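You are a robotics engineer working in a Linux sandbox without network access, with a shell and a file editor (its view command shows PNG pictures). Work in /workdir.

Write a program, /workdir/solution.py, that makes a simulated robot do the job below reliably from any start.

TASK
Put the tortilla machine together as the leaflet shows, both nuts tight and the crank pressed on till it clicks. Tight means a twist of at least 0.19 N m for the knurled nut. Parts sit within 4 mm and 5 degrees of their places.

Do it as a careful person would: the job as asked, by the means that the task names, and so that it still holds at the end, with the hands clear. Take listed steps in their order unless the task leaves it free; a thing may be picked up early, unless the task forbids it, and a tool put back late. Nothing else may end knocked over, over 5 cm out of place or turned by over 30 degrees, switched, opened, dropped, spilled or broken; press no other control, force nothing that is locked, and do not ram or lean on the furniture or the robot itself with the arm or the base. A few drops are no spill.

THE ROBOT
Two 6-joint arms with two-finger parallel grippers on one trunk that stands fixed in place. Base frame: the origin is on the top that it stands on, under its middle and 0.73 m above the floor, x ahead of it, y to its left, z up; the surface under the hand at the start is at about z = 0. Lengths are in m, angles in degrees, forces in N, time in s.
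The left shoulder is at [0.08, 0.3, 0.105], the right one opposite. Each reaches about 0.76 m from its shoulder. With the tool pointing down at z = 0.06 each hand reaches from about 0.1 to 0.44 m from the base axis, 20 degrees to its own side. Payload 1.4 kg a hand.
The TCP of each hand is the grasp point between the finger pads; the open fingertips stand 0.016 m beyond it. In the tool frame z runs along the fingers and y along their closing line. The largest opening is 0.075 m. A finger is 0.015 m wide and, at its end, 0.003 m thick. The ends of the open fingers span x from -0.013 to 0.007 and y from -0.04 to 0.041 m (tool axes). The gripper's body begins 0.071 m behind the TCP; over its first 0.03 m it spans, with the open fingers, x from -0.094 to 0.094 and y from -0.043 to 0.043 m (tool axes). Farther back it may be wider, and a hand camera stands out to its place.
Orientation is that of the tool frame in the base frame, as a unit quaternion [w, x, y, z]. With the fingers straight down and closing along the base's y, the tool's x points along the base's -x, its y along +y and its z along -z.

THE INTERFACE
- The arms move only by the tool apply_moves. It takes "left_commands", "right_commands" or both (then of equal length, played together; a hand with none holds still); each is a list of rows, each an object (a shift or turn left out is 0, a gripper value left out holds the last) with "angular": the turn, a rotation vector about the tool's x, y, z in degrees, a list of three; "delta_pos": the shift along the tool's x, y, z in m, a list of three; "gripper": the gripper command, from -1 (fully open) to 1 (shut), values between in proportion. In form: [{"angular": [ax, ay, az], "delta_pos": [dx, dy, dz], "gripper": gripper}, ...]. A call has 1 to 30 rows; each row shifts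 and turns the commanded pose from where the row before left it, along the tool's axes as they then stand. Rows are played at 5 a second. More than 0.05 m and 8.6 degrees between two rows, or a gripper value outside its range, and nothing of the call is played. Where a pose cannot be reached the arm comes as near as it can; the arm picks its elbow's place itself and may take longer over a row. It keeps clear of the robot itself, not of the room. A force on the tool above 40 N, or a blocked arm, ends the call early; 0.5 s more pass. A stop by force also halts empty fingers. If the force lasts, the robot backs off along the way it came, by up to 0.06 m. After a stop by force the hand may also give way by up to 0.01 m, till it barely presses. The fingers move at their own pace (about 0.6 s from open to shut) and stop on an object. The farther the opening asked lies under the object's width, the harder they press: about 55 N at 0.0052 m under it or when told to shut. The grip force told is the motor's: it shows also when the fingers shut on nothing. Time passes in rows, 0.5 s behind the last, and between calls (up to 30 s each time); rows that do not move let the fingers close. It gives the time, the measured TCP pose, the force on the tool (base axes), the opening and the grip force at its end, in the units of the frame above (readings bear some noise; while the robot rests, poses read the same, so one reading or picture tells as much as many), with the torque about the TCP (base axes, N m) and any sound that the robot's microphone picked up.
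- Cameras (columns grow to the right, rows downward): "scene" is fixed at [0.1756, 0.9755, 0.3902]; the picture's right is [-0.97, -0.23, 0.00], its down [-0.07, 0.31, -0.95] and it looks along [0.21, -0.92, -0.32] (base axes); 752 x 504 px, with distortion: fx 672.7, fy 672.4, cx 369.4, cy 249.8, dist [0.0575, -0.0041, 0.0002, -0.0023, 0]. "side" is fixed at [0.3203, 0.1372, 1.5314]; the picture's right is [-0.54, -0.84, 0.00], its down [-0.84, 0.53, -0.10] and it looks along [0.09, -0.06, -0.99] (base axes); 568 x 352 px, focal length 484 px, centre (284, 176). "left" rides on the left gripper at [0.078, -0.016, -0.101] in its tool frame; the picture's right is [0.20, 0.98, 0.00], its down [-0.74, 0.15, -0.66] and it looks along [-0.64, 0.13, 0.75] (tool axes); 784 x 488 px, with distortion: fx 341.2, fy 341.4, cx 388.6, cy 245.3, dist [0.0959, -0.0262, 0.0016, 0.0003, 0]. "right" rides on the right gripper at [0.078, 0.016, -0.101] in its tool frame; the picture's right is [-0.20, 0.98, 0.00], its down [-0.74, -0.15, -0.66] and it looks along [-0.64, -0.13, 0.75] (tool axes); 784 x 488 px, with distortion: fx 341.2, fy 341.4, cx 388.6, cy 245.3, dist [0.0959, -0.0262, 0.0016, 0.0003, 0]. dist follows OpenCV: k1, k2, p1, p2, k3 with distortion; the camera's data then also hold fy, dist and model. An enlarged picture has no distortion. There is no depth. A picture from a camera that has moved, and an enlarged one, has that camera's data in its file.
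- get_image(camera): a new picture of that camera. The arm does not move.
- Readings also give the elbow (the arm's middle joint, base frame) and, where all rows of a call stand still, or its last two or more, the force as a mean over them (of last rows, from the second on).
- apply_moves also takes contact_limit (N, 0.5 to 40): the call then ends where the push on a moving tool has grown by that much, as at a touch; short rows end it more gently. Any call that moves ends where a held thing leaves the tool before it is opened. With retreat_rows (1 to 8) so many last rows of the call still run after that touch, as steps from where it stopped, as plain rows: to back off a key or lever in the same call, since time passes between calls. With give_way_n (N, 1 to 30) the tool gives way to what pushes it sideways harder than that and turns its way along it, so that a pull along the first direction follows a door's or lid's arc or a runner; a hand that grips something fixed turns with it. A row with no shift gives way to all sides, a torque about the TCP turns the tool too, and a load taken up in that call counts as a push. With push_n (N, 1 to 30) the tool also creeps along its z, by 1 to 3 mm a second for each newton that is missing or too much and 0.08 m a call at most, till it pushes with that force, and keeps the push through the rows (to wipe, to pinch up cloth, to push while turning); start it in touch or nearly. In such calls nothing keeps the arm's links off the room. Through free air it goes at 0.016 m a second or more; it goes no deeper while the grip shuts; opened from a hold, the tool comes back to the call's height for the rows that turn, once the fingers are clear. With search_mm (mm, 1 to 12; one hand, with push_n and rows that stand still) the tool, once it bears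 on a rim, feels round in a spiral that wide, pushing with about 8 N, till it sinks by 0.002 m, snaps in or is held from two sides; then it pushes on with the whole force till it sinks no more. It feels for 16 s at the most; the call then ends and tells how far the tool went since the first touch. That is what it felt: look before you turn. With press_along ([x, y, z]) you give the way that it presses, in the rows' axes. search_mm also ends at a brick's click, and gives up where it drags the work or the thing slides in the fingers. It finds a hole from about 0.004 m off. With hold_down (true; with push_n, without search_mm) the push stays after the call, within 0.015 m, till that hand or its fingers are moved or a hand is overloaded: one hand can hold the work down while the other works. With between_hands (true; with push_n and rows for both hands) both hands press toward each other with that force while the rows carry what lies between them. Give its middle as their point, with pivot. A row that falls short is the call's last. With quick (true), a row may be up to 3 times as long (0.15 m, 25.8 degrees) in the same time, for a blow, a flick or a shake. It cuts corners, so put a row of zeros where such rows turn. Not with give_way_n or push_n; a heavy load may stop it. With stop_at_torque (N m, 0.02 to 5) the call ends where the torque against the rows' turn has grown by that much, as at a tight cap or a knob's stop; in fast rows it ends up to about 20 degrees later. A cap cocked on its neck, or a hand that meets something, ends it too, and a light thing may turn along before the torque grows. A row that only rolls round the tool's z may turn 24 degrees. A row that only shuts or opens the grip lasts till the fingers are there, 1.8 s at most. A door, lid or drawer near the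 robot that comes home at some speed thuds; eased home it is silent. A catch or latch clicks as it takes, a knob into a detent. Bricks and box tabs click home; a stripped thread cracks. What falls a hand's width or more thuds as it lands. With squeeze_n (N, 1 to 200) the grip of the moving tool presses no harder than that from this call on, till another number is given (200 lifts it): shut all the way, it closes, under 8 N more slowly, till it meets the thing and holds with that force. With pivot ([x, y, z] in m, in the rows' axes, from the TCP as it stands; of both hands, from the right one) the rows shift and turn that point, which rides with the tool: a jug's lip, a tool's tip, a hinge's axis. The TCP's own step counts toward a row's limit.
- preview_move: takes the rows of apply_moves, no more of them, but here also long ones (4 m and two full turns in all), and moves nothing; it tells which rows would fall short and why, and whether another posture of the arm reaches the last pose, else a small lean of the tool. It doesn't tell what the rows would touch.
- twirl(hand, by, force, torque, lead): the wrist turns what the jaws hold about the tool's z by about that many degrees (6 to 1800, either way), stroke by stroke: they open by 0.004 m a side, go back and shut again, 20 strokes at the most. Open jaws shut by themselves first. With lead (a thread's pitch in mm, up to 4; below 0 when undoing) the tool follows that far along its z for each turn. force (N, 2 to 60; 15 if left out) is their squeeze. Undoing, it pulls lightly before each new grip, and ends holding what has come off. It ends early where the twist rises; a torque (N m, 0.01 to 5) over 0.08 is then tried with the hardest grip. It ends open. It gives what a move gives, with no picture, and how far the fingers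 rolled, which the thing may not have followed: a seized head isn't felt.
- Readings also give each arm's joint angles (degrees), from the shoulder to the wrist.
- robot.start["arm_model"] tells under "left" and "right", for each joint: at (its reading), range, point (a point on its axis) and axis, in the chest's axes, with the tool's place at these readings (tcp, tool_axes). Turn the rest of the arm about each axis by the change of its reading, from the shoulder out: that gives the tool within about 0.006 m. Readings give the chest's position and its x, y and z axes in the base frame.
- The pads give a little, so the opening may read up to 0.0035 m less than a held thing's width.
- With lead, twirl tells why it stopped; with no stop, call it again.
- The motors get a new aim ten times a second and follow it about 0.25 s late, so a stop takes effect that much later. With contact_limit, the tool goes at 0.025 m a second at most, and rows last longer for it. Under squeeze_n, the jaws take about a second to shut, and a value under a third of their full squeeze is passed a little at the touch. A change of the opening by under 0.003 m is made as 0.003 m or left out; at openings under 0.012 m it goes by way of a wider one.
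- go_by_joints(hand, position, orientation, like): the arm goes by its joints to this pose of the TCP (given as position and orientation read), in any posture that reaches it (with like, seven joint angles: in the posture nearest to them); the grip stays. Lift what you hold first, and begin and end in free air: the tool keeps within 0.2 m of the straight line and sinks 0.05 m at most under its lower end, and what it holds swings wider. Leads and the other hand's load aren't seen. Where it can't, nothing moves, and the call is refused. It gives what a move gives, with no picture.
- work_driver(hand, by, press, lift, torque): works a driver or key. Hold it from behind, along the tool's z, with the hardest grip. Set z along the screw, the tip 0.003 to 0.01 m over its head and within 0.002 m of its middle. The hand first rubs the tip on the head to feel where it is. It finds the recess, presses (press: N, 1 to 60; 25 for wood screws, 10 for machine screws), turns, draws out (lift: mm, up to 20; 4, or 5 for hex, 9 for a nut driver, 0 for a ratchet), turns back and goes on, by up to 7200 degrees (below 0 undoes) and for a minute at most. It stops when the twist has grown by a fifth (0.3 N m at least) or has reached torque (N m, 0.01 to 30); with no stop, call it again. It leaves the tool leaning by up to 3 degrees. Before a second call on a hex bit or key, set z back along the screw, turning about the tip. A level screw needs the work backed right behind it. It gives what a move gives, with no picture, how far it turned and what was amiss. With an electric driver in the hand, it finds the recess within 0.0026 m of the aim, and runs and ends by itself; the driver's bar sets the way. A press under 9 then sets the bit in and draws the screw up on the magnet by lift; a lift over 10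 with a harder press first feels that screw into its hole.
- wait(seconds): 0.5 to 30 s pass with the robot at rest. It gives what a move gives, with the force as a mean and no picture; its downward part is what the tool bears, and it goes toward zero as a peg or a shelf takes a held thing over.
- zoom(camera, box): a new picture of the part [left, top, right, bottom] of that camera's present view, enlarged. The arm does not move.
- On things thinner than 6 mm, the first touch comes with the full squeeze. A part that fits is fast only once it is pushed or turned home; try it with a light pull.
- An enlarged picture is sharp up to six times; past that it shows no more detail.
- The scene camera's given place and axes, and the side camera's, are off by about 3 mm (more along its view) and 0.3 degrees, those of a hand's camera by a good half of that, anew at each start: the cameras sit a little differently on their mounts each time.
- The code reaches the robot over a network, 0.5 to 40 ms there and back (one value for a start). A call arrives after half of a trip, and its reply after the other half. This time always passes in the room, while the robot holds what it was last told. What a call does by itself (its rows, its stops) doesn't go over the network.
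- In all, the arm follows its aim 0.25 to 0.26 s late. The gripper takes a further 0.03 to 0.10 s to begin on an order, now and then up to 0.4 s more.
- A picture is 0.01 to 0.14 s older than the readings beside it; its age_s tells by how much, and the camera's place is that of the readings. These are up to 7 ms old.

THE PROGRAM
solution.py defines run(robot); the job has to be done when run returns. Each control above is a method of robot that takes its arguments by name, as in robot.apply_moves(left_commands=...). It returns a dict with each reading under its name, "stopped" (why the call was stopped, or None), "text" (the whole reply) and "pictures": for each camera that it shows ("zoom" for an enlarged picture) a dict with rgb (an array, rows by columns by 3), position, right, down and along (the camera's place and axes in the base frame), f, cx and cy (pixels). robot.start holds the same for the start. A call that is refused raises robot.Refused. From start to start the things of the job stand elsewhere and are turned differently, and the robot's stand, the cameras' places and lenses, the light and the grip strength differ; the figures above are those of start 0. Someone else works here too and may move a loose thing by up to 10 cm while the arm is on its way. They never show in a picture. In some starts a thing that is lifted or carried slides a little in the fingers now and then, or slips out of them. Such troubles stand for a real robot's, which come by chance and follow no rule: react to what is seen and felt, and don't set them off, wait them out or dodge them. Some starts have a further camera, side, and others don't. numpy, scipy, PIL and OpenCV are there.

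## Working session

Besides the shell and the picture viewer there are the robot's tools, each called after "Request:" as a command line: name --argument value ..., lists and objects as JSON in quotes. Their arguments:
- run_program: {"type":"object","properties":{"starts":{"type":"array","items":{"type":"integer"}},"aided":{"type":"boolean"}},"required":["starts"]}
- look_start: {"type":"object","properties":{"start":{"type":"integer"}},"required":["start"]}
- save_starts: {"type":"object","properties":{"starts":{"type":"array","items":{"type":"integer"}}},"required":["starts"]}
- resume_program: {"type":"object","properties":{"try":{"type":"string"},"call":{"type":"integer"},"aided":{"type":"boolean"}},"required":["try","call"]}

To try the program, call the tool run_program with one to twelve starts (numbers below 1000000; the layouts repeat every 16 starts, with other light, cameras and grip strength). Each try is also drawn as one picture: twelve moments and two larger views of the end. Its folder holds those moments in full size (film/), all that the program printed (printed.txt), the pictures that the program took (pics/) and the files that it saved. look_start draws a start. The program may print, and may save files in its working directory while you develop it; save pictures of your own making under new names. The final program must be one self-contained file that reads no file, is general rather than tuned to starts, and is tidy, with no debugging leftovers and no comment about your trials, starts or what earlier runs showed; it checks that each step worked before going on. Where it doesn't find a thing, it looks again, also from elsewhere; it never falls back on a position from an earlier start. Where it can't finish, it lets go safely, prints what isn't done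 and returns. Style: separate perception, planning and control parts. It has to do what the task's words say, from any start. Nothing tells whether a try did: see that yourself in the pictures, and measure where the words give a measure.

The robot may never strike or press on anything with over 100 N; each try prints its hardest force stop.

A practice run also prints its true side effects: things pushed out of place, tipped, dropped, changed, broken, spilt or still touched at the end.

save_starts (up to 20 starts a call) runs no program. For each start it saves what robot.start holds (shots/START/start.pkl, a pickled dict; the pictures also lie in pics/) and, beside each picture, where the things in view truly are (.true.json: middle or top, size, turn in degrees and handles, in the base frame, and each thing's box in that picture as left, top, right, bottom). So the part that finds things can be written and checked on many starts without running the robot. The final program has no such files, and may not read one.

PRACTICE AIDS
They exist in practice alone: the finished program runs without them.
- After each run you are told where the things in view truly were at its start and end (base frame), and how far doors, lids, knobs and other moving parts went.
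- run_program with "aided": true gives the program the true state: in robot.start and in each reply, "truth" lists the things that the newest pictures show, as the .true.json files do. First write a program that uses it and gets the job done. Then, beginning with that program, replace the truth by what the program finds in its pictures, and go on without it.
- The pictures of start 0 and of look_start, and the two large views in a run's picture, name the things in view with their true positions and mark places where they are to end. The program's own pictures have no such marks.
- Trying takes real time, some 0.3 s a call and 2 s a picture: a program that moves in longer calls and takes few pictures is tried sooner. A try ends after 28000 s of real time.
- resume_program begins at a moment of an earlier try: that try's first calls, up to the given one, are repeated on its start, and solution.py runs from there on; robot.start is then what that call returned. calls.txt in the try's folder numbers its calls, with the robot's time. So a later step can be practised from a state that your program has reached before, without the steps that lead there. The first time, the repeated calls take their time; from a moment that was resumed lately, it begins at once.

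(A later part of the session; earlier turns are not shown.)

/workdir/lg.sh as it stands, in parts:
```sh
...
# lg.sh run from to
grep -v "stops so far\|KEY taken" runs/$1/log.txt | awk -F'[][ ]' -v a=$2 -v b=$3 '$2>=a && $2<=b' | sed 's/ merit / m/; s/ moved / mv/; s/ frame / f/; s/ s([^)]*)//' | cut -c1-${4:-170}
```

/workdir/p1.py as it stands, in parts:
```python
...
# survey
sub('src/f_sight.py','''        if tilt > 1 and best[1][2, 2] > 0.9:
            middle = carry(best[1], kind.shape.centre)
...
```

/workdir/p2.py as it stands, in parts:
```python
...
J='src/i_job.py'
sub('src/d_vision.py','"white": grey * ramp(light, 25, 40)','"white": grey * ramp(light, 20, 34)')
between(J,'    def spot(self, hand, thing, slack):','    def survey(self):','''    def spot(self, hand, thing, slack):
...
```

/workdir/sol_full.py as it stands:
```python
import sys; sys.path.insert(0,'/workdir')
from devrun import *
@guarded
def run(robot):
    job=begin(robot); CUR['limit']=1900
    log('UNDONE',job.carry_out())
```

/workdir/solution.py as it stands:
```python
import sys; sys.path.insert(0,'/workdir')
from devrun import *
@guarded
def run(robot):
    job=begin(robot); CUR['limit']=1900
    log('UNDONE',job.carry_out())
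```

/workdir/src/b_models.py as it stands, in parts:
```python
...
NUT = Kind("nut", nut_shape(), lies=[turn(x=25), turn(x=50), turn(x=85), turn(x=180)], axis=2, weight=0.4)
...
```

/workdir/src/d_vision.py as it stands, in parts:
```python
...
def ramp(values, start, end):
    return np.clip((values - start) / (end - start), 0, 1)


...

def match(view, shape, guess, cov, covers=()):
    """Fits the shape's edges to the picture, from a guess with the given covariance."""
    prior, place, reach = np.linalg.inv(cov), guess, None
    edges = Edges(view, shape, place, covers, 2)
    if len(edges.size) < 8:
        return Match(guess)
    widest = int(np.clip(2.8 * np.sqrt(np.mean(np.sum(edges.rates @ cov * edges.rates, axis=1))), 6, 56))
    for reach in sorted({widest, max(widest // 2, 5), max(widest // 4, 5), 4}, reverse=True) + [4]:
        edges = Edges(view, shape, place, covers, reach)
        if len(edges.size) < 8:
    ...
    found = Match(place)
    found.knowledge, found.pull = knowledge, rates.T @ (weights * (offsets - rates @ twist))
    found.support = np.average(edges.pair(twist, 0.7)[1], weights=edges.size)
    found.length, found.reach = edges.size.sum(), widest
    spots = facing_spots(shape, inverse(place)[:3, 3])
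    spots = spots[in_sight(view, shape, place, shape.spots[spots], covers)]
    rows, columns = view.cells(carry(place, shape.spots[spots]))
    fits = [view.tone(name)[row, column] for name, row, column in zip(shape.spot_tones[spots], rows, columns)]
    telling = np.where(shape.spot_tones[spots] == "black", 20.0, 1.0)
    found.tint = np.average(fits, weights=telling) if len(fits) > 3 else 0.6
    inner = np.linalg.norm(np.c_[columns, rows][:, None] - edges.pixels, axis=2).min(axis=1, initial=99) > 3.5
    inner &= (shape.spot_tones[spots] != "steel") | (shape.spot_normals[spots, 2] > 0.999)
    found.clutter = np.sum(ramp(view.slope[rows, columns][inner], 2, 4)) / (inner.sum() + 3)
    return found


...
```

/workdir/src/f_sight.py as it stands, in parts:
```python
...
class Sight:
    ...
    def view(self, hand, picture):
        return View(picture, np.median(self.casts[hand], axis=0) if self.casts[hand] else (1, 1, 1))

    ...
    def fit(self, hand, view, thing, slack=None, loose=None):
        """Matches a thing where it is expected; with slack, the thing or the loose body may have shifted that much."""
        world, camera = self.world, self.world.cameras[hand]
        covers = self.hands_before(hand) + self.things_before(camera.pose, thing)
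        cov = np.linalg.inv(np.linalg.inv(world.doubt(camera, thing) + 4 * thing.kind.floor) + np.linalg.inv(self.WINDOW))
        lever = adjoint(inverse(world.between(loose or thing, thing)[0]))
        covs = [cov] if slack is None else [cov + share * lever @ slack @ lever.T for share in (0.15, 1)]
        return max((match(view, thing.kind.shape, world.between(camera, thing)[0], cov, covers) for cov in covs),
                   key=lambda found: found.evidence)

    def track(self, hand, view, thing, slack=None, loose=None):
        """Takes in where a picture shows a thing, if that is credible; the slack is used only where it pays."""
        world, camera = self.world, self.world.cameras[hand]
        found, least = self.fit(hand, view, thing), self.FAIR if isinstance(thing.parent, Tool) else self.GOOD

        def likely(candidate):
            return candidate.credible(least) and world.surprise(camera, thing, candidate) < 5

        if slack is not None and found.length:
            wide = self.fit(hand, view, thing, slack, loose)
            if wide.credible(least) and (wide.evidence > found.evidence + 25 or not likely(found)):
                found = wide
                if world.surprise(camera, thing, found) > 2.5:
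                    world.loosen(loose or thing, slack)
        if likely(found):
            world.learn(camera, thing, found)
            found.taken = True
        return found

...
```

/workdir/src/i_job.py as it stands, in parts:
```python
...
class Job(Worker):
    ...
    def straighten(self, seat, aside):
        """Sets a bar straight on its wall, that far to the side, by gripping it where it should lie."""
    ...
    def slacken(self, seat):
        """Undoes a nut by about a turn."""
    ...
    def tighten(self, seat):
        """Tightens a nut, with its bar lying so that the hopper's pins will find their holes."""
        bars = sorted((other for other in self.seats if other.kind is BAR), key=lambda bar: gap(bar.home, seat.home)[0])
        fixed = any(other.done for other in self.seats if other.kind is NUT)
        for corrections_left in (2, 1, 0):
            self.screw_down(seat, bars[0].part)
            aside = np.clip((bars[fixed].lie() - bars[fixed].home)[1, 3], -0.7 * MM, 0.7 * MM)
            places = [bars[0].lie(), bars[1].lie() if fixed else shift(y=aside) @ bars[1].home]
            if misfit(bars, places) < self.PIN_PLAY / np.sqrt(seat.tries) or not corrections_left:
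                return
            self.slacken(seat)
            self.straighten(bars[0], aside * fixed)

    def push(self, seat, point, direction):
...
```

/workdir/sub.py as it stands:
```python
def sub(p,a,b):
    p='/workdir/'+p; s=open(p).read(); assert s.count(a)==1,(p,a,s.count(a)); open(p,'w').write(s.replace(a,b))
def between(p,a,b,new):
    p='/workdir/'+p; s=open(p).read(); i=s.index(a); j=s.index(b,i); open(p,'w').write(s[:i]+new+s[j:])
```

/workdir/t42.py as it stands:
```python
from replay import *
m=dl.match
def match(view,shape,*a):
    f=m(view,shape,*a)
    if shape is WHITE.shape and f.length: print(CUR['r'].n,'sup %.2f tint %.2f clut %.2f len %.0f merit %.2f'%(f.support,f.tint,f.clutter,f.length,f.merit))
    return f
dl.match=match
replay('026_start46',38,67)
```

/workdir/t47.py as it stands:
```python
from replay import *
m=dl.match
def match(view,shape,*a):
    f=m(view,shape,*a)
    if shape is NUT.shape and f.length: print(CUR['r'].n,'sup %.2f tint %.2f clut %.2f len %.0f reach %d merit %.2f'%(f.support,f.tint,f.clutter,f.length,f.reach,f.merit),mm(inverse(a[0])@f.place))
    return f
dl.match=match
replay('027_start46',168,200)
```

```bash
cd /workdir && cat > p5.py <<'EOF'
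from sub import *
V='src/d_vision.py'; S='src/f_sight.py'
sub(V,'''def match(view, shape, guess, cov, covers=()):
    """Fits the shape's edges to the picture, from a guess with the given covariance."""''','''def match(view, shape, guess, cov, covers=(), known=False):
    """Fits the shape's edges to the picture, from a guess with the given covariance; a known thing may lie in the dark."""''')
sub(V,'''    telling = np.where(''','''    fits = np.maximum(fits, known * 0.65 * ramp(view.lab[rows, columns, 0], 28, 12))
    telling = np.where(''')
sub(S,'''[0], cov, covers) for cov in covs),''','''[0], cov, covers, True) for cov in covs),''')
sub(S,'''        if slack is not None and found.length:''','''        if slack is not None and found.length > 60:''')
EOF
python p5.py; python t47.py | awk 'NR%3==1'; python t42.py | tail -12; ./lg.sh 027_start46 300 525 150 | grep -v stroke
```

```text
171 sup 0.80 tint 0.91 clut 0.00 len 270 reach 6 merit 0.80 (1.3 0.7 0.7|1.0 1.1 -0.1)
173 sup 0.81 tint 0.74 clut 0.00 len 306 reach 6 merit 0.80 (0.2 0.4 0.6|0.7 1.5 -0.1)
179 sup 0.77 tint 0.73 clut 0.01 len 230 reach 6 merit 0.75 (-1.4 0.8 1.2|0.7 0.1 -0.0)
182 sup 0.74 tint 0.66 clut 0.02 len 230 reach 6 merit 0.66 (-0.1 0.1 0.1|0.3 0.1 0.0)
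187 sup 0.70 tint 0.66 clut 0.02 len 230 reach 6 merit 0.63 (0.1 -0.1 0.1|-0.5 0.0 0.0)
192 sup 0.66 tint 0.66 clut 0.02 len 231 reach 6 merit 0.58 (0.1 -0.1 0.1|-0.3 0.0 0.0)
197 sup 0.66 tint 0.66 clut 0.03 len 227 reach 6 merit 0.59 (-0.4 0.1 0.1|-0.8 -0.2 0.0)
50 sup 0.54 tint 0.74 clut 0.04 len 1597 merit 0.53
50 sup 0.53 tint 0.74 clut 0.04 len 1594 merit 0.52
50 sup 0.53 tint 0.74 clut 0.04 len 1607 merit 0.52
53 sup 0.51 tint 0.76 clut 0.05 len 1431 merit 0.51
53 sup 0.52 tint 0.75 clut 0.05 len 1443 merit 0.52
53 sup 0.51 tint 0.76 clut 0.05 len 1459 merit 0.51
55 sup 0.51 tint 0.75 clut 0.04 len 1420 merit 0.51
55 sup 0.50 tint 0.74 clut 0.05 len 1426 merit 0.50
55 sup 0.50 tint 0.75 clut 0.05 len 1437 merit 0.50
65 sup 0.40 tint 0.82 clut 0.06 len 1010 merit 0.40
65 sup 0.40 tint 0.82 clut 0.07 len 1003 merit 0.40
65 sup 0.40 tint 0.78 clut 0.08 len 1022 merit 0.40
[300 503s]  look r nut m0.44  mv(-0.5 1.1 -0.0|-0.0 0.7 0.1) at (1.2 -68.9 126.1|-1.4 -0.1 180.0) whit 0.80/552
[303 508s]  look r nut m0.29 NOT TAKEN mv(0.2 -0.5 0.1|0.0 0.1 0.1) at (0.6 -66.4 126.6|0.1 -0.0 -179.8) bear 0.78/611
[304 514s]  lookout True [ 60.  -2.  95.  68. 105.  60.]
[305 514s]  look l nut m0.00 NOT TAKEN mv(-0.0 -0.0 -0.0|0.0 -0.0 0.0) at (0.6 -66.8 126.8|0.2 -0.2 -179.8) fram 0.73/1176
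[309 522s]  look r nut m0.21 NOT TAKEN mv(-0.0 0.4 -0.2|0.0 -0.0 -0.0) at (-1.0 -68.9 127.0|0.1 0.1 -180.0) whit 0.78/541
[310 528s]  lookout True [ 60.  -2.  96.  68. 105.  60.]
[311 528s]  look l nut m0.00 NOT TAKEN mv(0.0 -0.0 -0.0|0.0 0.0 0.0) at (-0.9 -69.9 126.8|-0.0 -0.0 180.0) fram 0.74/1345
[314 535s]  lower 7.0->-1.0: -1.7 [1. 1. 1.]
[316 536s]  look r nut m0.30 NOT TAKEN mv(0.1 -0.7 0.3|-0.0 0.1 0.1) at (0.4 -68.4 117.6|-0.3 -0.2 179.9) bear 0.78/580
[317 542s]  lookout True [ 60.  -2.  95.  68. 105.  60.]
[318 542s]  look l nut m0.00 NOT TAKEN mv(-0.0 -0.0 -0.0|0.0 0.0 0.0) at (0.5 -68.5 117.7|-0.3 -0.0 179.9) fram 0.73/1189
[322 550s]  look r nut m0.76  mv(0.3 -1.2 -1.3|-0.5 0.1 0.1) at (0.2 -67.3 117.9|0.6 0.9 -180.0) whit 0.79/500
[325 559s]  look r nut m0.88  mv(0.6 0.0 0.7|0.2 -0.2 0.5) at (-0.5 -67.3 118.6|0.3 0.6 -179.5) fram 0.61/2027
[333 591s]  look r nut m0.83  mv(-0.0 0.0 0.2|0.2 0.2 -0.0) at (-0.5 -67.3 117.4|0.6 0.3 -179.5) bear 0.73/851
[340 619s]  look r nut m0.80  mv(-0.0 0.0 0.2|0.1 0.0 0.0) at (-0.4 -67.4 116.2|0.7 0.2 -179.5) bear 0.80/814
[347 648s]  look r nut m0.84  mv(-0.0 0.0 0.1|0.1 0.0 -0.0) at (-0.4 -67.4 114.8|0.7 0.1 -179.6) bear 0.75/811
[350 658s]  look r nut m0.80  mv(-0.0 0.0 -0.0|0.1 -0.1 0.2) at (-0.4 -67.4 114.3|0.6 -0.0 -179.4) bear 0.73/799
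[353 668s]  look r nut m0.84  mv(-0.0 -0.0 0.0|0.0 0.0 -0.1) at (-0.4 -67.4 113.9|0.6 -0.0 -179.5) fram 0.61/2260
[356 679s]  look r nut m0.82  mv(0.0 -0.0 -0.1|0.0 -0.1 -0.1) at (-0.4 -67.4 113.4|0.5 -0.1 -179.6) bear 0.78/783
[359 690s]  look r nut m0.81  mv(-0.0 0.0 0.1|0.0 0.0 -0.0) at (-0.4 -67.4 112.9|0.5 -0.1 -179.6) bear 0.79/769
[360 693s] STOP apply_moves stopped in row 4 (right hand): the torque grew by the amount asked; the commanded pose is now the measured one
[360 693s] KEY stopped in row 4 (right hand) the torque grew by the amount asked; the commanded pose is now the measured one
[362 696s] STOP apply_moves stopped in row 3 (right hand): the torque grew by the amount asked; the commanded pose is now the measured one
[362 696s] KEY stopped in row 3 (right hand) the torque grew by the amount asked; the commanded pose is now the measured one
[365 699s]  look r bearing bar m0.74  mv(-0.1 -0.2 0.0|-0.0 0.0 0.3) at (0.4 -68.4 86.2|-1.1 0.1 0.4) whit 0.80/516
[367 703s]  look r bearing bar m0.73  mv(-0.2 0.2 0.0|0.0 -0.0 -0.3) at (0.2 -68.2 86.2|-1.1 0.1 0.1) fram 0.66/1441
[369 707s]  look r bearing bar m0.85  mv(0.0 -0.1 0.0|0.1 -0.0 -0.1) at (0.2 -68.3 86.3|-1.0 0.0 0.0) whit 0.79/500
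[369 707s] screwed ['(0.2 -68.3 86.3|-1.0 0.0 0.0)', '(0.6 68.9 86.3|-0.6 0.5 0.3)']
[369 707s]  misfit 0.29
[369 707s] DONE nut (-0.3 -67.7 113.4|0.3 -0.2 -179.3)
[369 707s] == checkpoint nut cpu 160 mem 624
[373 720s]  look l nut m0.80  mv(-1.2 -0.7 0.0|-0.1 0.1 0.1) at (121.2 267.0 8.5|0.2 -0.3 12.2) -
[375 722s]  look l nut m0.75  mv(0.2 -0.2 -0.0|-0.1 -0.1 0.2) at (121.4 266.9 8.5|0.2 -0.3 12.3) -
[375 722s] approach nut left c1.7 rel0.0 w24.8 (0.1 0.1 20.7|-164.2 -63.0 -14.4)
[379 728s]  fingers l 0.0 -> 23.8 F 57.9
[381 730s]  look l nut m0.80  mv(0.6 -0.5 -1.6|0.1 0.4 -0.0) at (122.1 267.0 35.1|0.2 0.2 12.6) -
[383 734s]  look l nut m0.34  mv(-1.3 1.1 -2.4|0.2 -0.1 0.0) at (-2.7 67.5 138.7|-0.3 -0.7 -30.4) bear 0.82/621
[387 739s]  look l nut m0.35  mv(-0.7 -0.8 0.5|0.0 -0.2 -0.1) at (-1.7 66.4 125.4|0.0 -0.2 -30.0) bear 0.85/717
[389 742s]  look l nut m0.34  mv(0.1 -0.7 -0.3|-0.0 -0.1 -0.1) at (-0.8 66.4 126.2|-0.2 -0.0 -29.9) bear 0.84/712
[392 746s]  look l nut m0.38  mv(0.3 0.1 -0.0|-0.0 -0.0 0.1) at (-0.2 68.2 125.9|0.0 0.0 -29.9) whit 0.78/835
[394 749s]  lower 7.0->-1.0: -1.1 [ 2. -1.  2.]
[396 750s]  look l nut m0.43  mv(0.1 0.5 -0.1|0.1 -0.1 0.1) at (-0.5 67.7 118.1|-0.2 -0.2 -29.6) whit 0.82/768
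[399 754s]  look l nut m0.73  mv(-0.1 0.4 -0.7|0.4 1.0 0.1) at (-0.3 68.1 118.5|0.4 0.7 -29.5) whit 0.82/715
[404 772s]  look r nut m0.81  mv(0.1 0.3 0.5|-0.1 -0.5 0.2) at (-0.0 68.3 119.0|0.2 0.3 -29.4) bear 0.79/738
[412 800s]  look r nut m0.83  mv(-0.0 0.1 0.1|-0.1 -0.1 0.0) at (-0.0 68.4 117.6|0.1 0.3 -29.3) whit 0.91/466
[419 826s]  look r nut m0.84  mv(-0.0 -0.0 0.0|0.1 -0.2 0.1) at (-0.1 68.4 116.2|0.2 0.1 -29.3) bear 0.75/706
[426 853s]  look r nut m0.84  mv(-0.1 0.0 -0.1|-0.1 0.0 0.1) at (-0.1 68.4 114.7|0.1 0.1 -29.2) bear 0.81/701
[429 863s]  look r nut m0.82  mv(-0.0 0.0 0.0|0.1 -0.0 0.0) at (-0.1 68.5 114.3|0.1 0.1 -29.1) whit 0.91/481
[432 873s]  look r nut m0.81  mv(-0.1 0.0 -0.0|-0.1 0.0 0.1) at (-0.2 68.5 113.7|0.1 0.1 -29.1) whit 0.91/474
[435 882s]  look r nut m0.82  mv(-0.0 0.0 -0.1|-0.1 -0.0 -0.0) at (-0.2 68.6 113.2|0.0 0.1 -29.1) bear 0.78/666
[436 887s] STOP apply_moves stopped in row 16 (right hand): the torque grew by the amount asked; the commanded pose is now the measured one
[436 887s] KEY stopped in row 16 (right hand) the torque grew by the amount asked; the commanded pose is now the measured one
[438 893s] STOP apply_moves stopped in row 3 (right hand): the torque grew by the amount asked; the commanded pose is now the measured one
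[438 893s] KEY stopped in row 3 (right hand) the torque grew by the amount asked; the commanded pose is now the measured one
[441 896s]  look r bearing bar m0.80  mv(0.1 0.3 -0.0|0.1 0.0 0.3) at (0.6 68.8 86.3|-1.6 0.5 0.5) whit 0.92/407
[443 900s]  look r bearing bar m0.81  mv(-0.1 0.1 0.0|0.1 -0.0 0.0) at (0.5 68.9 86.3|-1.5 0.5 0.6) whit 0.87/448
[445 903s]  look r bearing bar m0.81  mv(-0.0 -0.0 0.0|0.1 -0.0 -0.2) at (0.5 68.9 86.3|-1.4 0.5 0.4) blue 0.66/764
[445 903s] screwed ['(0.4 -68.2 86.2|-0.6 -0.0 0.1)', '(0.5 68.9 86.3|-1.4 0.5 0.4)']
[445 903s]  misfit 0.97
[447 905s]  look r nut m0.89  mv(0.1 -0.1 0.1|0.1 -0.0 0.2) at (-0.1 68.2 113.3|0.1 0.1 -29.0) fram 0.68/1482
[453 924s] slackened
[453 924s] straighten from (0.5 68.9 86.4|-1.3 0.5 0.3) to -0.1
[456 934s]  look l bearing bar m0.68  mv(0.0 -0.0 0.1|0.0 -0.0 -0.0) at (0.5 68.9 86.5|-1.3 0.4 0.3) blue 0.79/975
[458 936s]  look l bearing bar m0.74  mv(-0.0 -0.0 0.0|0.0 -0.0 0.0) at (0.5 68.9 86.5|-1.3 0.4 0.3) blue 0.82/1099
[458 936s] approach bearing bar left c4.8 rel0.0 w18.0 (-41.5 0.0 32.0|0.0 160.0 0.0)
[460 938s]  look l bearing bar m0.79  mv(-0.0 0.0 -0.0|0.0 0.0 -0.0) at (0.5 68.9 86.5|-1.2 0.4 0.3) blue 0.81/1100
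[464 946s]  fingers l 0.0 -> 17.3 F 58.0
[467 949s]  look l bearing bar m0.69  mv(0.0 0.9 0.0|0.0 -0.0 -0.3) at (0.5 68.8 86.1|0.0 -0.0 -0.3) blue 0.82/981
[467 949s] straightened (0.5 68.8 86.1|0.0 -0.0 -0.3)
[471 963s]  look r nut m0.83  mv(-0.0 0.0 -0.0|-0.0 -0.0 -0.1) at (-0.1 68.3 114.1|0.1 0.1 -28.9) bear 0.80/668
[475 973s]  look r nut m0.80  mv(-0.0 0.0 0.0|0.0 -0.0 -0.1) at (-0.1 68.3 113.6|0.1 0.0 -29.0) bear 0.81/621
[476 978s] STOP apply_moves stopped in row 15 (right hand): the torque grew by the amount asked; the commanded pose is now the measured one
[476 978s] KEY stopped in row 15 (right hand) the torque grew by the amount asked; the commanded pose is now the measured one
[478 984s] STOP apply_moves stopped in row 3 (right hand): the torque grew by the amount asked; the commanded pose is now the measured one
[478 984s] KEY stopped in row 3 (right hand) the torque grew by the amount asked; the commanded pose is now the measured one
[481 987s]  look r bearing bar m0.80  mv(0.0 0.2 0.0|0.1 0.0 0.1) at (0.5 69.5 86.2|-0.0 0.1 0.5) whit 0.90/375
[483 990s]  look r bearing bar m0.80  mv(-0.0 -0.0 -0.0|0.0 -0.0 -0.1) at (0.5 69.5 86.2|-0.0 0.0 0.4) whit 0.90/436
[485 994s]  look r bearing bar m0.84  mv(-0.0 -0.1 0.1|0.0 -0.0 0.1) at (0.5 69.4 86.3|0.0 0.0 0.5) fram 0.71/1425
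[485 994s] screwed ['(0.4 -68.2 86.2|-0.4 0.0 0.0)', '(0.5 69.4 86.3|0.0 0.0 0.5)']
[485 994s]  misfit 0.88
[487 996s]  look r nut m0.87  mv(0.0 -0.1 0.1|0.0 0.0 -0.2) at (-0.1 68.2 113.3|0.2 0.1 -29.1) fram 0.67/1482
[493 1016s] slackened
[493 1016s] straighten from (0.5 69.3 86.4|0.0 0.0 0.4) to -0.1
[496 1025s]  look l bearing bar m0.74  mv(-0.0 0.0 0.0|0.0 0.0 0.0) at (0.5 69.3 86.4|0.0 0.1 0.4) blue 0.77/984
[498 1027s]  look l bearing bar m0.79  mv(-0.0 -0.0 0.0|-0.0 0.0 0.0) at (0.5 69.3 86.4|0.0 0.1 0.5) blue 0.79/1112
[498 1027s] approach bearing bar left c4.9 rel0.0 w18.0 (-41.5 0.0 32.0|0.0 160.0 0.0)
[500 1029s]  look l bearing bar m0.76  mv(-0.0 -0.0 0.0|-0.0 0.0 -0.0) at (0.5 69.3 86.4|0.0 0.1 0.4) blue 0.81/1186
[504 1037s]  fingers l 0.0 -> 17.0 F 57.9
[507 1040s]  look l bearing bar m0.69  mv(-0.0 0.4 0.0|0.0 -0.0 -0.4) at (0.5 68.5 86.1|0.0 -0.0 -0.4) blue 0.78/923
[507 1040s] straightened (0.5 68.5 86.1|0.0 -0.0 -0.4)
[511 1054s]  look r nut m0.85  mv(0.0 0.0 -0.0|-0.0 -0.0 0.0) at (-0.1 68.2 114.1|0.1 0.1 -28.8) bear 0.81/657
[515 1065s]  look r nut m0.82  mv(-0.0 0.0 0.1|0.0 -0.0 -0.0) at (-0.1 68.2 113.7|0.1 0.0 -28.9) whit 0.89/507
[516 1070s] STOP apply_moves stopped in row 16 (right hand): the torque grew by the amount asked; the commanded pose is now the measured one
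[516 1070s] KEY stopped in row 16 (right hand) the torque grew by the amount asked; the commanded pose is now the measured one
[518 1076s] STOP apply_moves stopped in row 3 (right hand): the torque grew by the amount asked; the commanded pose is now the measured one
[518 1076s] KEY stopped in row 3 (right hand) the torque grew by the amount asked; the commanded pose is now the measured one
[521 1079s]  look r bearing bar m0.81  mv(-0.0 -0.1 0.0|0.1 0.0 0.0) at (0.4 69.7 86.2|0.2 0.1 0.8) whit 0.90/386
[523 1083s]  look r bearing bar m0.79  mv(0.1 0.0 0.0|0.0 -0.0 0.0) at (0.5 69.7 86.2|0.2 0.1 0.8) blue 0.89/437
[525 1087s]  look r bearing bar m0.85  mv(-0.0 -0.2 0.1|0.0 -0.0 0.1) at (0.5 69.5 86.3|0.2 0.0 0.9) fram 0.68/1433
[525 1087s] screwed ['(0.4 -68.2 86.2|-0.3 0.1 0.0)', '(0.5 69.5 86.3|0.2 0.0 0.9)']
[525 1087s]  misfit 1.16
[525 1087s] DONE nut (-0.1 68.2 113.3|0.1 0.1 -28.8)
[525 1087s] == checkpoint nut cpu 190 mem 624
[525 1087s] approach: no grasp
[525 1087s] PRINT gear guard: the gear guard cannot be gripped where it lies
[525 1087s] FAILED gear guard 
[525 1087s] == checkpoint gear guard cpu 190 mem 624
[525 1087s] approach: no grasp
[525 1087s] PRINT gear guard: the gear guard cannot be gripped where it lies
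[525 1087s] FAILED gear guard 
[525 1087s] == checkpoint gear guard cpu 190 mem 624
[525 1087s] approach: no grasp
[525 1087s] PRINT gear guard: the gear guard cannot be gripped where it lies
[525 1087s] FAILED gear guard 
[525 1087s] == checkpoint gear guard cpu 190 mem 624
[525 1087s] approach: no grasp
[525 1087s] PRINT gear guard: the gear guard cannot be gripped where it lies
[525 1087s] FAILED gear guard 
[525 1087s] == checkpoint gear guard cpu 190 mem 624
[525 1087s] approach: no grasp
[525 1087s] PRINT gear guard: the gear guard cannot be gripped where it lies
[525 1087s] FAILED gear guard 
[525 1087s] == checkpoint gear guard cpu 190 mem 624
[525 1087s] approach: no grasp
[525 1087s] PRINT gear guard: the gear guard cannot be gripped where it lies
[525 1087s] FAILED gear guard 
[525 1087s] == checkpoint gear guard cpu 191 mem 624Traceback (most recent call last):
  File "/workdir/t42.py", line 8, in <module>
    replay('026_start46',38,67)
    ~~~~~~^^^^^^^^^^^^^^^^^^^^^
  File "/workdir/replay.py", line 30, in replay
    else: job.assemble()
          ~~~~~~~~~~~~^^
  File "/workdir/src/i_job.py", line 578, in assemble
    self.attempt(self.next_seat())
    ~~~~~~~~~~~~^^^^^^^^^^^^^^^^^^
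  File "/workdir/devrun.py", line 40, in g
    out=f(s,*a,**k)
  File "/workdir/src/i_job.py", line 562, in attempt
    self.step(seat)
    ~~~~~~~~~^^^^^^
  File "/workdir/src/i_job.py", line 505, in step
    self.fit(seat)
    ~~~~~~~~^^^^^^
  File "/workdir/src/i_job.py", line 405, in fit
    if not self.bring(thing, seat):
           ~~~~~~~~~~^^^^^^^^^^^^^
  File "/workdir/src/i_job.py", line 288, in bring
    self.leave(thing, seat, grasp)
    ~~~~~~~~~~^^^^^^^^^^^^^^^^^^^^
  File "/workdir/src/i_job.py", line 311, in leave
    self.confirm(grasp.hand, thing, spread(2, 2, 3, 3, 3, 3))
    ~~~~~~~~~~~~^^^^^^^^^^^^^^^^^^^^^^^^^^^^^^^^^^^^^^^^^^^^^
  File "/workdir/src/i_job.py", line 71, in confirm
    if not self.spot(hand, thing, slack):
           ~~~~~~~~~^^^^^^^^^^^^^^^^^^^^
  File "/workdir/src/i_job.py", line 62, in spot
    if self.look(hand, thing, slack):
       ~~~~~~~~~^^^^^^^^^^^^^^^^^^^^
  File "/workdir/src/i_job.py", line 56, in look
    view = self.sight.view(hand, self.hands.picture(hand))
                                 ~~~~~~~~~~~~~~~~~~^^^^^^
  File "/workdir/src/h_control.py", line 127, in picture
    picture = self.robot.get_image(camera=hand)["pictures"][hand]
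              ~~~~~~~~~~~~~~~~~~~~^^^^^^^^^^^^^
  File "/workdir/devrun.py", line 19, in g
    s.n+=1; rep=f(**k); s.t=rep.get('t',s.t)
                ~^^^^^
  File "/workdir/replay.py", line 20, in get_image
    s.n=min(k for k in s.pics if k>s.n and camera in s.pics[k]); CUR['r'].n=s.n
        ~~~^^^^^^^^^^^^^^^^^^^^^^^^^^^^^^^^^^^^^^^^^^^^^^^^^^^^
ValueError: min() iterable argument is empty
```

```bash
cd /workdir && for d in runs/02[67]*; do echo "== $d"; grep -E "DONE bearing|screwed|straightened|misfit|wiggle|DONE hopper" $d/log.txt | sed -E 's/ 86\.[0-9]\|[-0-9.]+ [-0-9.]+ / /g; s/^\[[0-9]+ [0-9]+s\] +//; s/DONE bearing bar/B/; s/screwed/S/; s/straightened/STR/; s/misfit/m/; s/wiggle/w/' | tr -d "'" | tr '\n' ' '; echo; done
```

```text
== runs/026_start32
w True B (-0.2 -66.9 -179.6) B (-0.1 68.2 87.3|-1.3 0.3 -0.8) S [(0.4 -67.1 0.2), (0.5 68.7 -0.5)] m 0.32 S [(0.5 -66.8 -0.3), (0.3 68.6 -0.7)] m 0.85 STR (0.6 69.1 0.2) S [(0.5 -66.8 -0.3), (0.5 68.8 -0.3)] m 0.46 w True DONE hopper (1.9 1.3 105.2|0.1 -0.2 -0.0) w False w True w False 
== runs/026_start35
B (-0.6 -67.5 0.6) B (-0.6 68.0 87.7|-0.9 0.5 -179.9) w True S [(0.1 -68.9 0.1), (0.1 68.4 -0.0)] m 0.24 S [(0.1 -68.7 0.1), (-0.8 67.8 -0.3)] m 0.42 DONE hopper (0.2 -0.9 105.4|0.0 -0.7 -0.3) w False w False w False 
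== runs/026_start36
w True w True B (0.8 -68.8 85.9|-0.1 -0.2 0.3) B (-0.1 68.2 87.0|0.5 0.1 -0.1) S [(-0.1 -69.2 0.5), (0.2 68.2 0.4)] m 0.46 S [(0.0 -69.1 0.3), (0.6 68.1 -0.0)] m 0.90 STR (0.7 67.5 -0.8) S [(0.0 -69.0 0.4), (0.7 67.7 -0.6)] m 0.73 DONE hopper (0.1 -0.1 104.6|0.1 0.1 -0.5) w True 
== runs/026_start43
B (-0.8 -68.4 87.4|1.6 1.1 0.7) B (-1.0 68.7 88.1|-1.8 2.3 -179.9) w True S [(0.0 -69.0 0.1), (0.4 68.9 85.9|0.9 0.1 0.1)] m 0.11 w True S [(0.0 -68.9 0.1), (0.4 68.4 0.0)] m 0.65 DONE hopper (-0.0 0.0 105.2|-0.1 -0.0 -179.8) w False w False 
== runs/026_start46
w True 
== runs/027_start46
w True w True w True B (0.8 -69.0 0.0) B (-0.1 68.8 0.2) w True w True w True w True S [(0.2 -68.3 0.0), (0.6 68.9 0.3)] m 0.29 S [(0.4 -68.2 0.1), (0.5 68.9 0.4)] m 0.97 STR (0.5 68.8 -0.3) S [(0.4 -68.2 0.0), (0.5 69.4 0.5)] m 0.88 STR (0.5 68.5 -0.4) S [(0.4 -68.2 0.0), (0.5 69.5 0.9)] m 1.16 
== runs/027_start49
w True B (-0.8 -67.1 0.2) B (-0.5 68.3 87.7|1.0 0.1 -0.1) w True S [(-0.8 -68.5 0.3), (0.5 68.3 -0.1)] m 0.50 w True S [(-0.7 -68.3 0.2), (0.6 68.3 -0.1)] m 0.42 DONE hopper (0.1 0.8 105.2|-0.2 -0.2 179.4) 
== runs/027_start53
B (0.1 -68.7 0.0) B (-1.3 68.8 87.3|1.3 0.1 -0.2) w True S [(-0.5 -69.1 0.2), (0.2 68.9 -0.7)] m 0.33 S [(-0.5 -68.8 -0.1), (0.2 68.3 -0.5)] m 0.38 DONE hopper (0.6 0.7 105.1|-0.3 -0.2 179.8) w False 
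== runs/027_start55
B (0.3 -67.1 0.4) B (-0.6 68.6 87.0|0.8 -0.0 0.1) S [(-0.6 -67.9 0.4), (0.1 68.2 0.1)] m 0.57 w True S [(-0.6 -67.5 0.3), (0.3 68.2 -0.1)] m 0.78 STR (0.7 68.9 0.1) S [(-0.5 -67.6 0.4), (0.5 68.7 -0.2)] m 0.61 w True DONE hopper (-0.4 -0.1 105.9|-1.1 -0.2 179.9) w True 
== runs/027_start58
B (-0.6 -67.3 -0.3) B (-1.6 68.3 87.9|0.3 0.6 0.5) S [(0.0 -67.6 -0.5), (-0.2 68.3 0.5)] m 0.41 S [(0.1 -67.5 -0.6), (-0.2 68.3 0.3)] m 0.74 DONE hopper (-0.2 1.4 105.6|0.1 0.1 -179.8) w True 
== runs/027_start63
B (0.2 -67.8 0.6) B (-0.9 68.8 -179.7) S [(-0.8 -69.0 87.0|-0.7 0.2 0.5), (-0.1 68.2 0.0)] m 0.54 w True S [(-0.6 -68.8 0.3), (-0.3 68.0 0.1)] m 0.39 
```

```bash
cd /workdir && cat > p6.py <<'EOF'
from sub import *
J='src/i_job.py'
sub(J,'''        fixed = any(other.done for other in self.seats if other.kind is NUT)
''','''        fixed, aim = any(other.done for other in self.seats if other.kind is NUT), None
''')
sub(J,'''            self.slacken(seat)
            self.straighten(bars[0], aside * fixed)
''','''            drift = 0.0 if aim is None else (places[0] - bars[0].home)[1, 3] - aim
            aim = np.clip(aside * fixed - drift, -1.5 * MM, 1.5 * MM)
            self.slacken(seat)
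            self.straighten(bars[0], aim)
''')
EOF
python p6.py
for r in 026_start32 026_start35 027_start63; do echo == $r; grep -B4 -A7 "is not where" runs/$r/log.txt | grep -v "checkpoint\|KEY taken\|stops so" | sed 's/ merit / m/; s/ moved ([^)]*)//; s/ s([^)]*)//' | cut -c1-140; done; grep -n "^BAR\|^WHITE\|^BLUE\|class Kind" -A0 src/b_models.py; sed -n '/^class Kind/,/^def /p' src/b_models.py
```

```text
== 026_start32
== 026_start35
== 027_start63
11:BAR_TOP, STUD_TOP, BOARD_TOP = 112.8, 123.0, 8.0
--
134:class Kind:
--
157:WHITE = Kind("white roller", roller_shape("white", -99.5), axis=1, weight=3.0)
158:BLUE = Kind("blue roller", roller_shape("blue", -77.5), axis=1, weight=3.0)
159:BAR = Kind("bearing bar", bar_shape(), HALF_TURN, [turn(x=80), turn(x=180)], weight=0.6)
class Kind:
    """A kind of part: its shape, the turns that leave it the same, the ways it can lie, and its weight (N)."""

    def __init__(self, name, shape, same=(), lies=(), axis=None, weight=0.0):
        self.name, self.shape, self.axis, self.weight = name, shape, axis, weight
        self.same = [np.eye(4), *same]
        self.rests = [self.resting(way) for way in (np.eye(4), *lies)]
        levers = np.sqrt(np.sum(shape.half_size ** 2) - shape.half_size ** 2)
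        about = adjoint(pose(shape.centre))
        self.floor = about @ spread(0.15, 0.15, 0.15, *np.degrees(0.3 * MM / levers)) @ about.T

    def resting(self, way):
        """The pose of the part turned that way, its middle over the origin, on the plane z = 0."""
        middle = carry(way, self.shape.centre)
        return shift(-middle[0], -middle[1], -carry(way, self.shape.corners)[:, 2].min()) @ way


HALF_TURN = [turn(z=180)]
FRAME = Kind("frame", frame_shape())
BOARD = Kind("board", Shape([box((-125, 125), (-150, 150), (0, BOARD_TOP), "wood")], spacing=5 * MM), HALF_TURN)
RACK = Kind("towel rack", rack_shape())
CRADLE = Kind("cradle", cradle_shape())
HOLDER = Kind("holder", holder_shape())
WHITE = Kind("white roller", roller_shape("white", -99.5), axis=1, weight=3.0)
BLUE = Kind("blue roller", roller_shape("blue", -77.5), axis=1, weight=3.0)
BAR = Kind("bearing bar", bar_shape(), HALF_TURN, [turn(x=80), turn(x=180)], weight=0.6)
NUT = Kind("nut", nut_shape(), lies=[turn(x=25), turn(x=50), turn(x=85), turn(x=180)], axis=2, weight=0.4)
GUARD = Kind("gear guard", guard_shape(), lies=[turn(x=-90), turn(x=85)], weight=0.6)
HOPPER = Kind("hopper", hopper_shape(), HALF_TURN, [turn(y=79), turn(x=180)], weight=1.8)
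LID = Kind("lid", lid_shape(), HALF_TURN, [turn(y=139)], weight=0.4)
SLIDE = Kind("slide", slide_shape(), lies=[turn(y=171)], weight=0.9)
CRANK = Kind("crank", crank_shape(), lies=[turn(x=180)], weight=0.6)

STANDS = {WHITE: CRADLE, BLUE: CRADLE, GUARD: HOLDER}
STORED = {kind: Kind(kind.name, Shape(kind.shape.solids + stand.shape.solids)) for kind, stand in STANDS.items()}
```

```bash
cd /workdir && for r in 026_start32 026_start35 027_start63; do echo == $r; grep -B3 -A6 "FAILED" runs/$r/log.txt | grep -v "checkpoint\|KEY taken\|stops so\|PRINT gear guard: the gear guard cannot\|no grasp\|FAILED" | sed 's/ merit / m/; s/ moved ([^)]*)//; s/ s([^)]*)//' | cut -c1-150 | head -30; done
```

```text
== 026_start32
[129 215s] STOP apply_moves stopped in row 6 (left hand): the held thing left the tool; the commanded pose is now the measured one
[129 215s] KEY stopped in row 6 (left hand) the held thing left the tool; the commanded pose is now the measured one
[129 215s] PRINT bearing bar: the left hand was stopped (stopped in row 6 (left hand): the held thing left the tool; the commanded pose is now the mea
[130 216s]  fingers l 0.0 -> 0.0 F 40.0
[130 216s] search [434. 434.  39.] ['bearing bar']
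[136 224s] searched; missing []
[138 230s]  look l bearing bar m0.90  at (102.0 409.2 9.3|-0.6 -0.2 96.3) -
[140 232s]  look l bearing bar m0.89  at (101.8 409.2 9.3|-0.3 0.3 96.2) -
--
[513 938s] approach slide left c2.7 rel0.0 w0.0 (-72.8 -0.6 28.3|112.6 99.4 24.5)
[529 955s]  look l slide m0.70  at (-7.7 0.0 13.1|0.7 0.3 0.7) hopp 0.67/2064
[529 955s] PRINT slide: the slide is not yet at its stop
[531 958s]  look l slide m0.75  at (-5.3 -0.1 13.6|0.7 -0.7 0.8) hopp 0.73/2041
[533 960s]  look l slide m0.71  at (-5.2 -0.2 13.6|0.7 -0.6 0.7) hopp 0.70/1718
[533 960s] approach slide left c2.7 rel0.0 w0.0 (-72.8 -0.6 28.3|112.6 99.4 24.5)
[541 968s]  look l slide m0.74  at (-6.7 0.6 13.8|0.6 -0.6 1.2) hopp 0.67/2013
[541 968s] PRINT slide: the slide is not yet at its stop
[543 970s]  look l slide m0.75  at (-5.3 0.2 13.9|0.7 -0.9 0.9) hopp 0.74/2260
[545 972s]  look l slide m0.71  at (-4.8 0.2 14.3|1.1 -1.1 1.0) hopp 0.69/1665
[545 972s] approach slide left c2.8 rel0.0 w0.0 (-72.8 -0.6 28.3|112.6 99.4 24.5)
[552 979s]  look l slide m0.73  at (-5.1 0.0 13.9|0.9 -0.9 0.9) hopp 0.65/2282
[552 979s] DONE slide (-5.1 0.0 13.9|0.9 -0.9 0.9)
== 026_start35
[132 217s] STOP apply_moves stopped in row 6 (left hand): the held thing left the tool; the commanded pose is now the measured one
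[132 217s] KEY stopped in row 6 (left hand) the held thing left the tool; the commanded pose is now the measured one
[132 217s] PRINT bearing bar: the left hand was stopped (stopped in row 6 (left hand): the held thing left the tool; the commanded pose is now the mea
[133 218s]  fingers l 0.0 -> 0.0 F 44.4
[133 218s] search [445. 335.  37.] ['bearing bar']
[139 228s] searched; missing []
[141 234s]  look l bearing bar m0.88  at (115.4 252.2 9.1|-0.8 -1.2 93.9) fram 0.74/1258
[143 235s]  look l bearing bar m0.88  at (115.7 252.0 9.0|-1.0 -1.6 93.9) fram 0.69/1302
--
[370 716s] STOP apply_moves stopped in row 6 (right hand): the held thing left the tool; the commanded pose is now the measured one
[370 716s] KEY stopped in row 6 (right hand) the held thing left the tool; the commanded pose is now the measured one
[370 716s] PRINT lid: the right hand was stopped (stopped in row 6 (right hand): the held thing left the tool; the commanded pose is now the measured 
[371 717s]  fingers r 0.0 -> 0.0 F 45.3
[371 717s] search [ 477. -382.  101.] ['lid']
[377 724s] searched; missing []
[379 729s]  look r lid m0.67  at (154.6 -467.2 8.3|-0.5 0.1 64.5) -
[381 732s]  look r lid m0.66  at (153.8 -468.0 7.1|-0.2 0.4 64.2) -
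== 027_start63
[338 700s] STOP apply_moves stopped in row 5 (left hand): the held thing left the tool; the commanded pose is now the measured one
[338 700s] KEY stopped in row 5 (left hand) the held thing left the tool; the commanded pose is now the measured one
[338 700s] PRINT gear guard: the left hand was stopped (stopped in row 5 (left hand): the held thing left the tool; the commanded pose is now the meas
[339 700s]  fingers l 0.0 -> 0.0 F 35.5
[339 700s] search [458. 251.  56.] ['gear guard']
[345 708s] searched; missing []
[347 717s] UNDONE ['gear guard', 'hopper', 'lid', 'slide', 'crank']
```

```bash
cd /workdir && cp sol_full.py solution.py && python -c "import devrun"
```

```text
(no output)
```

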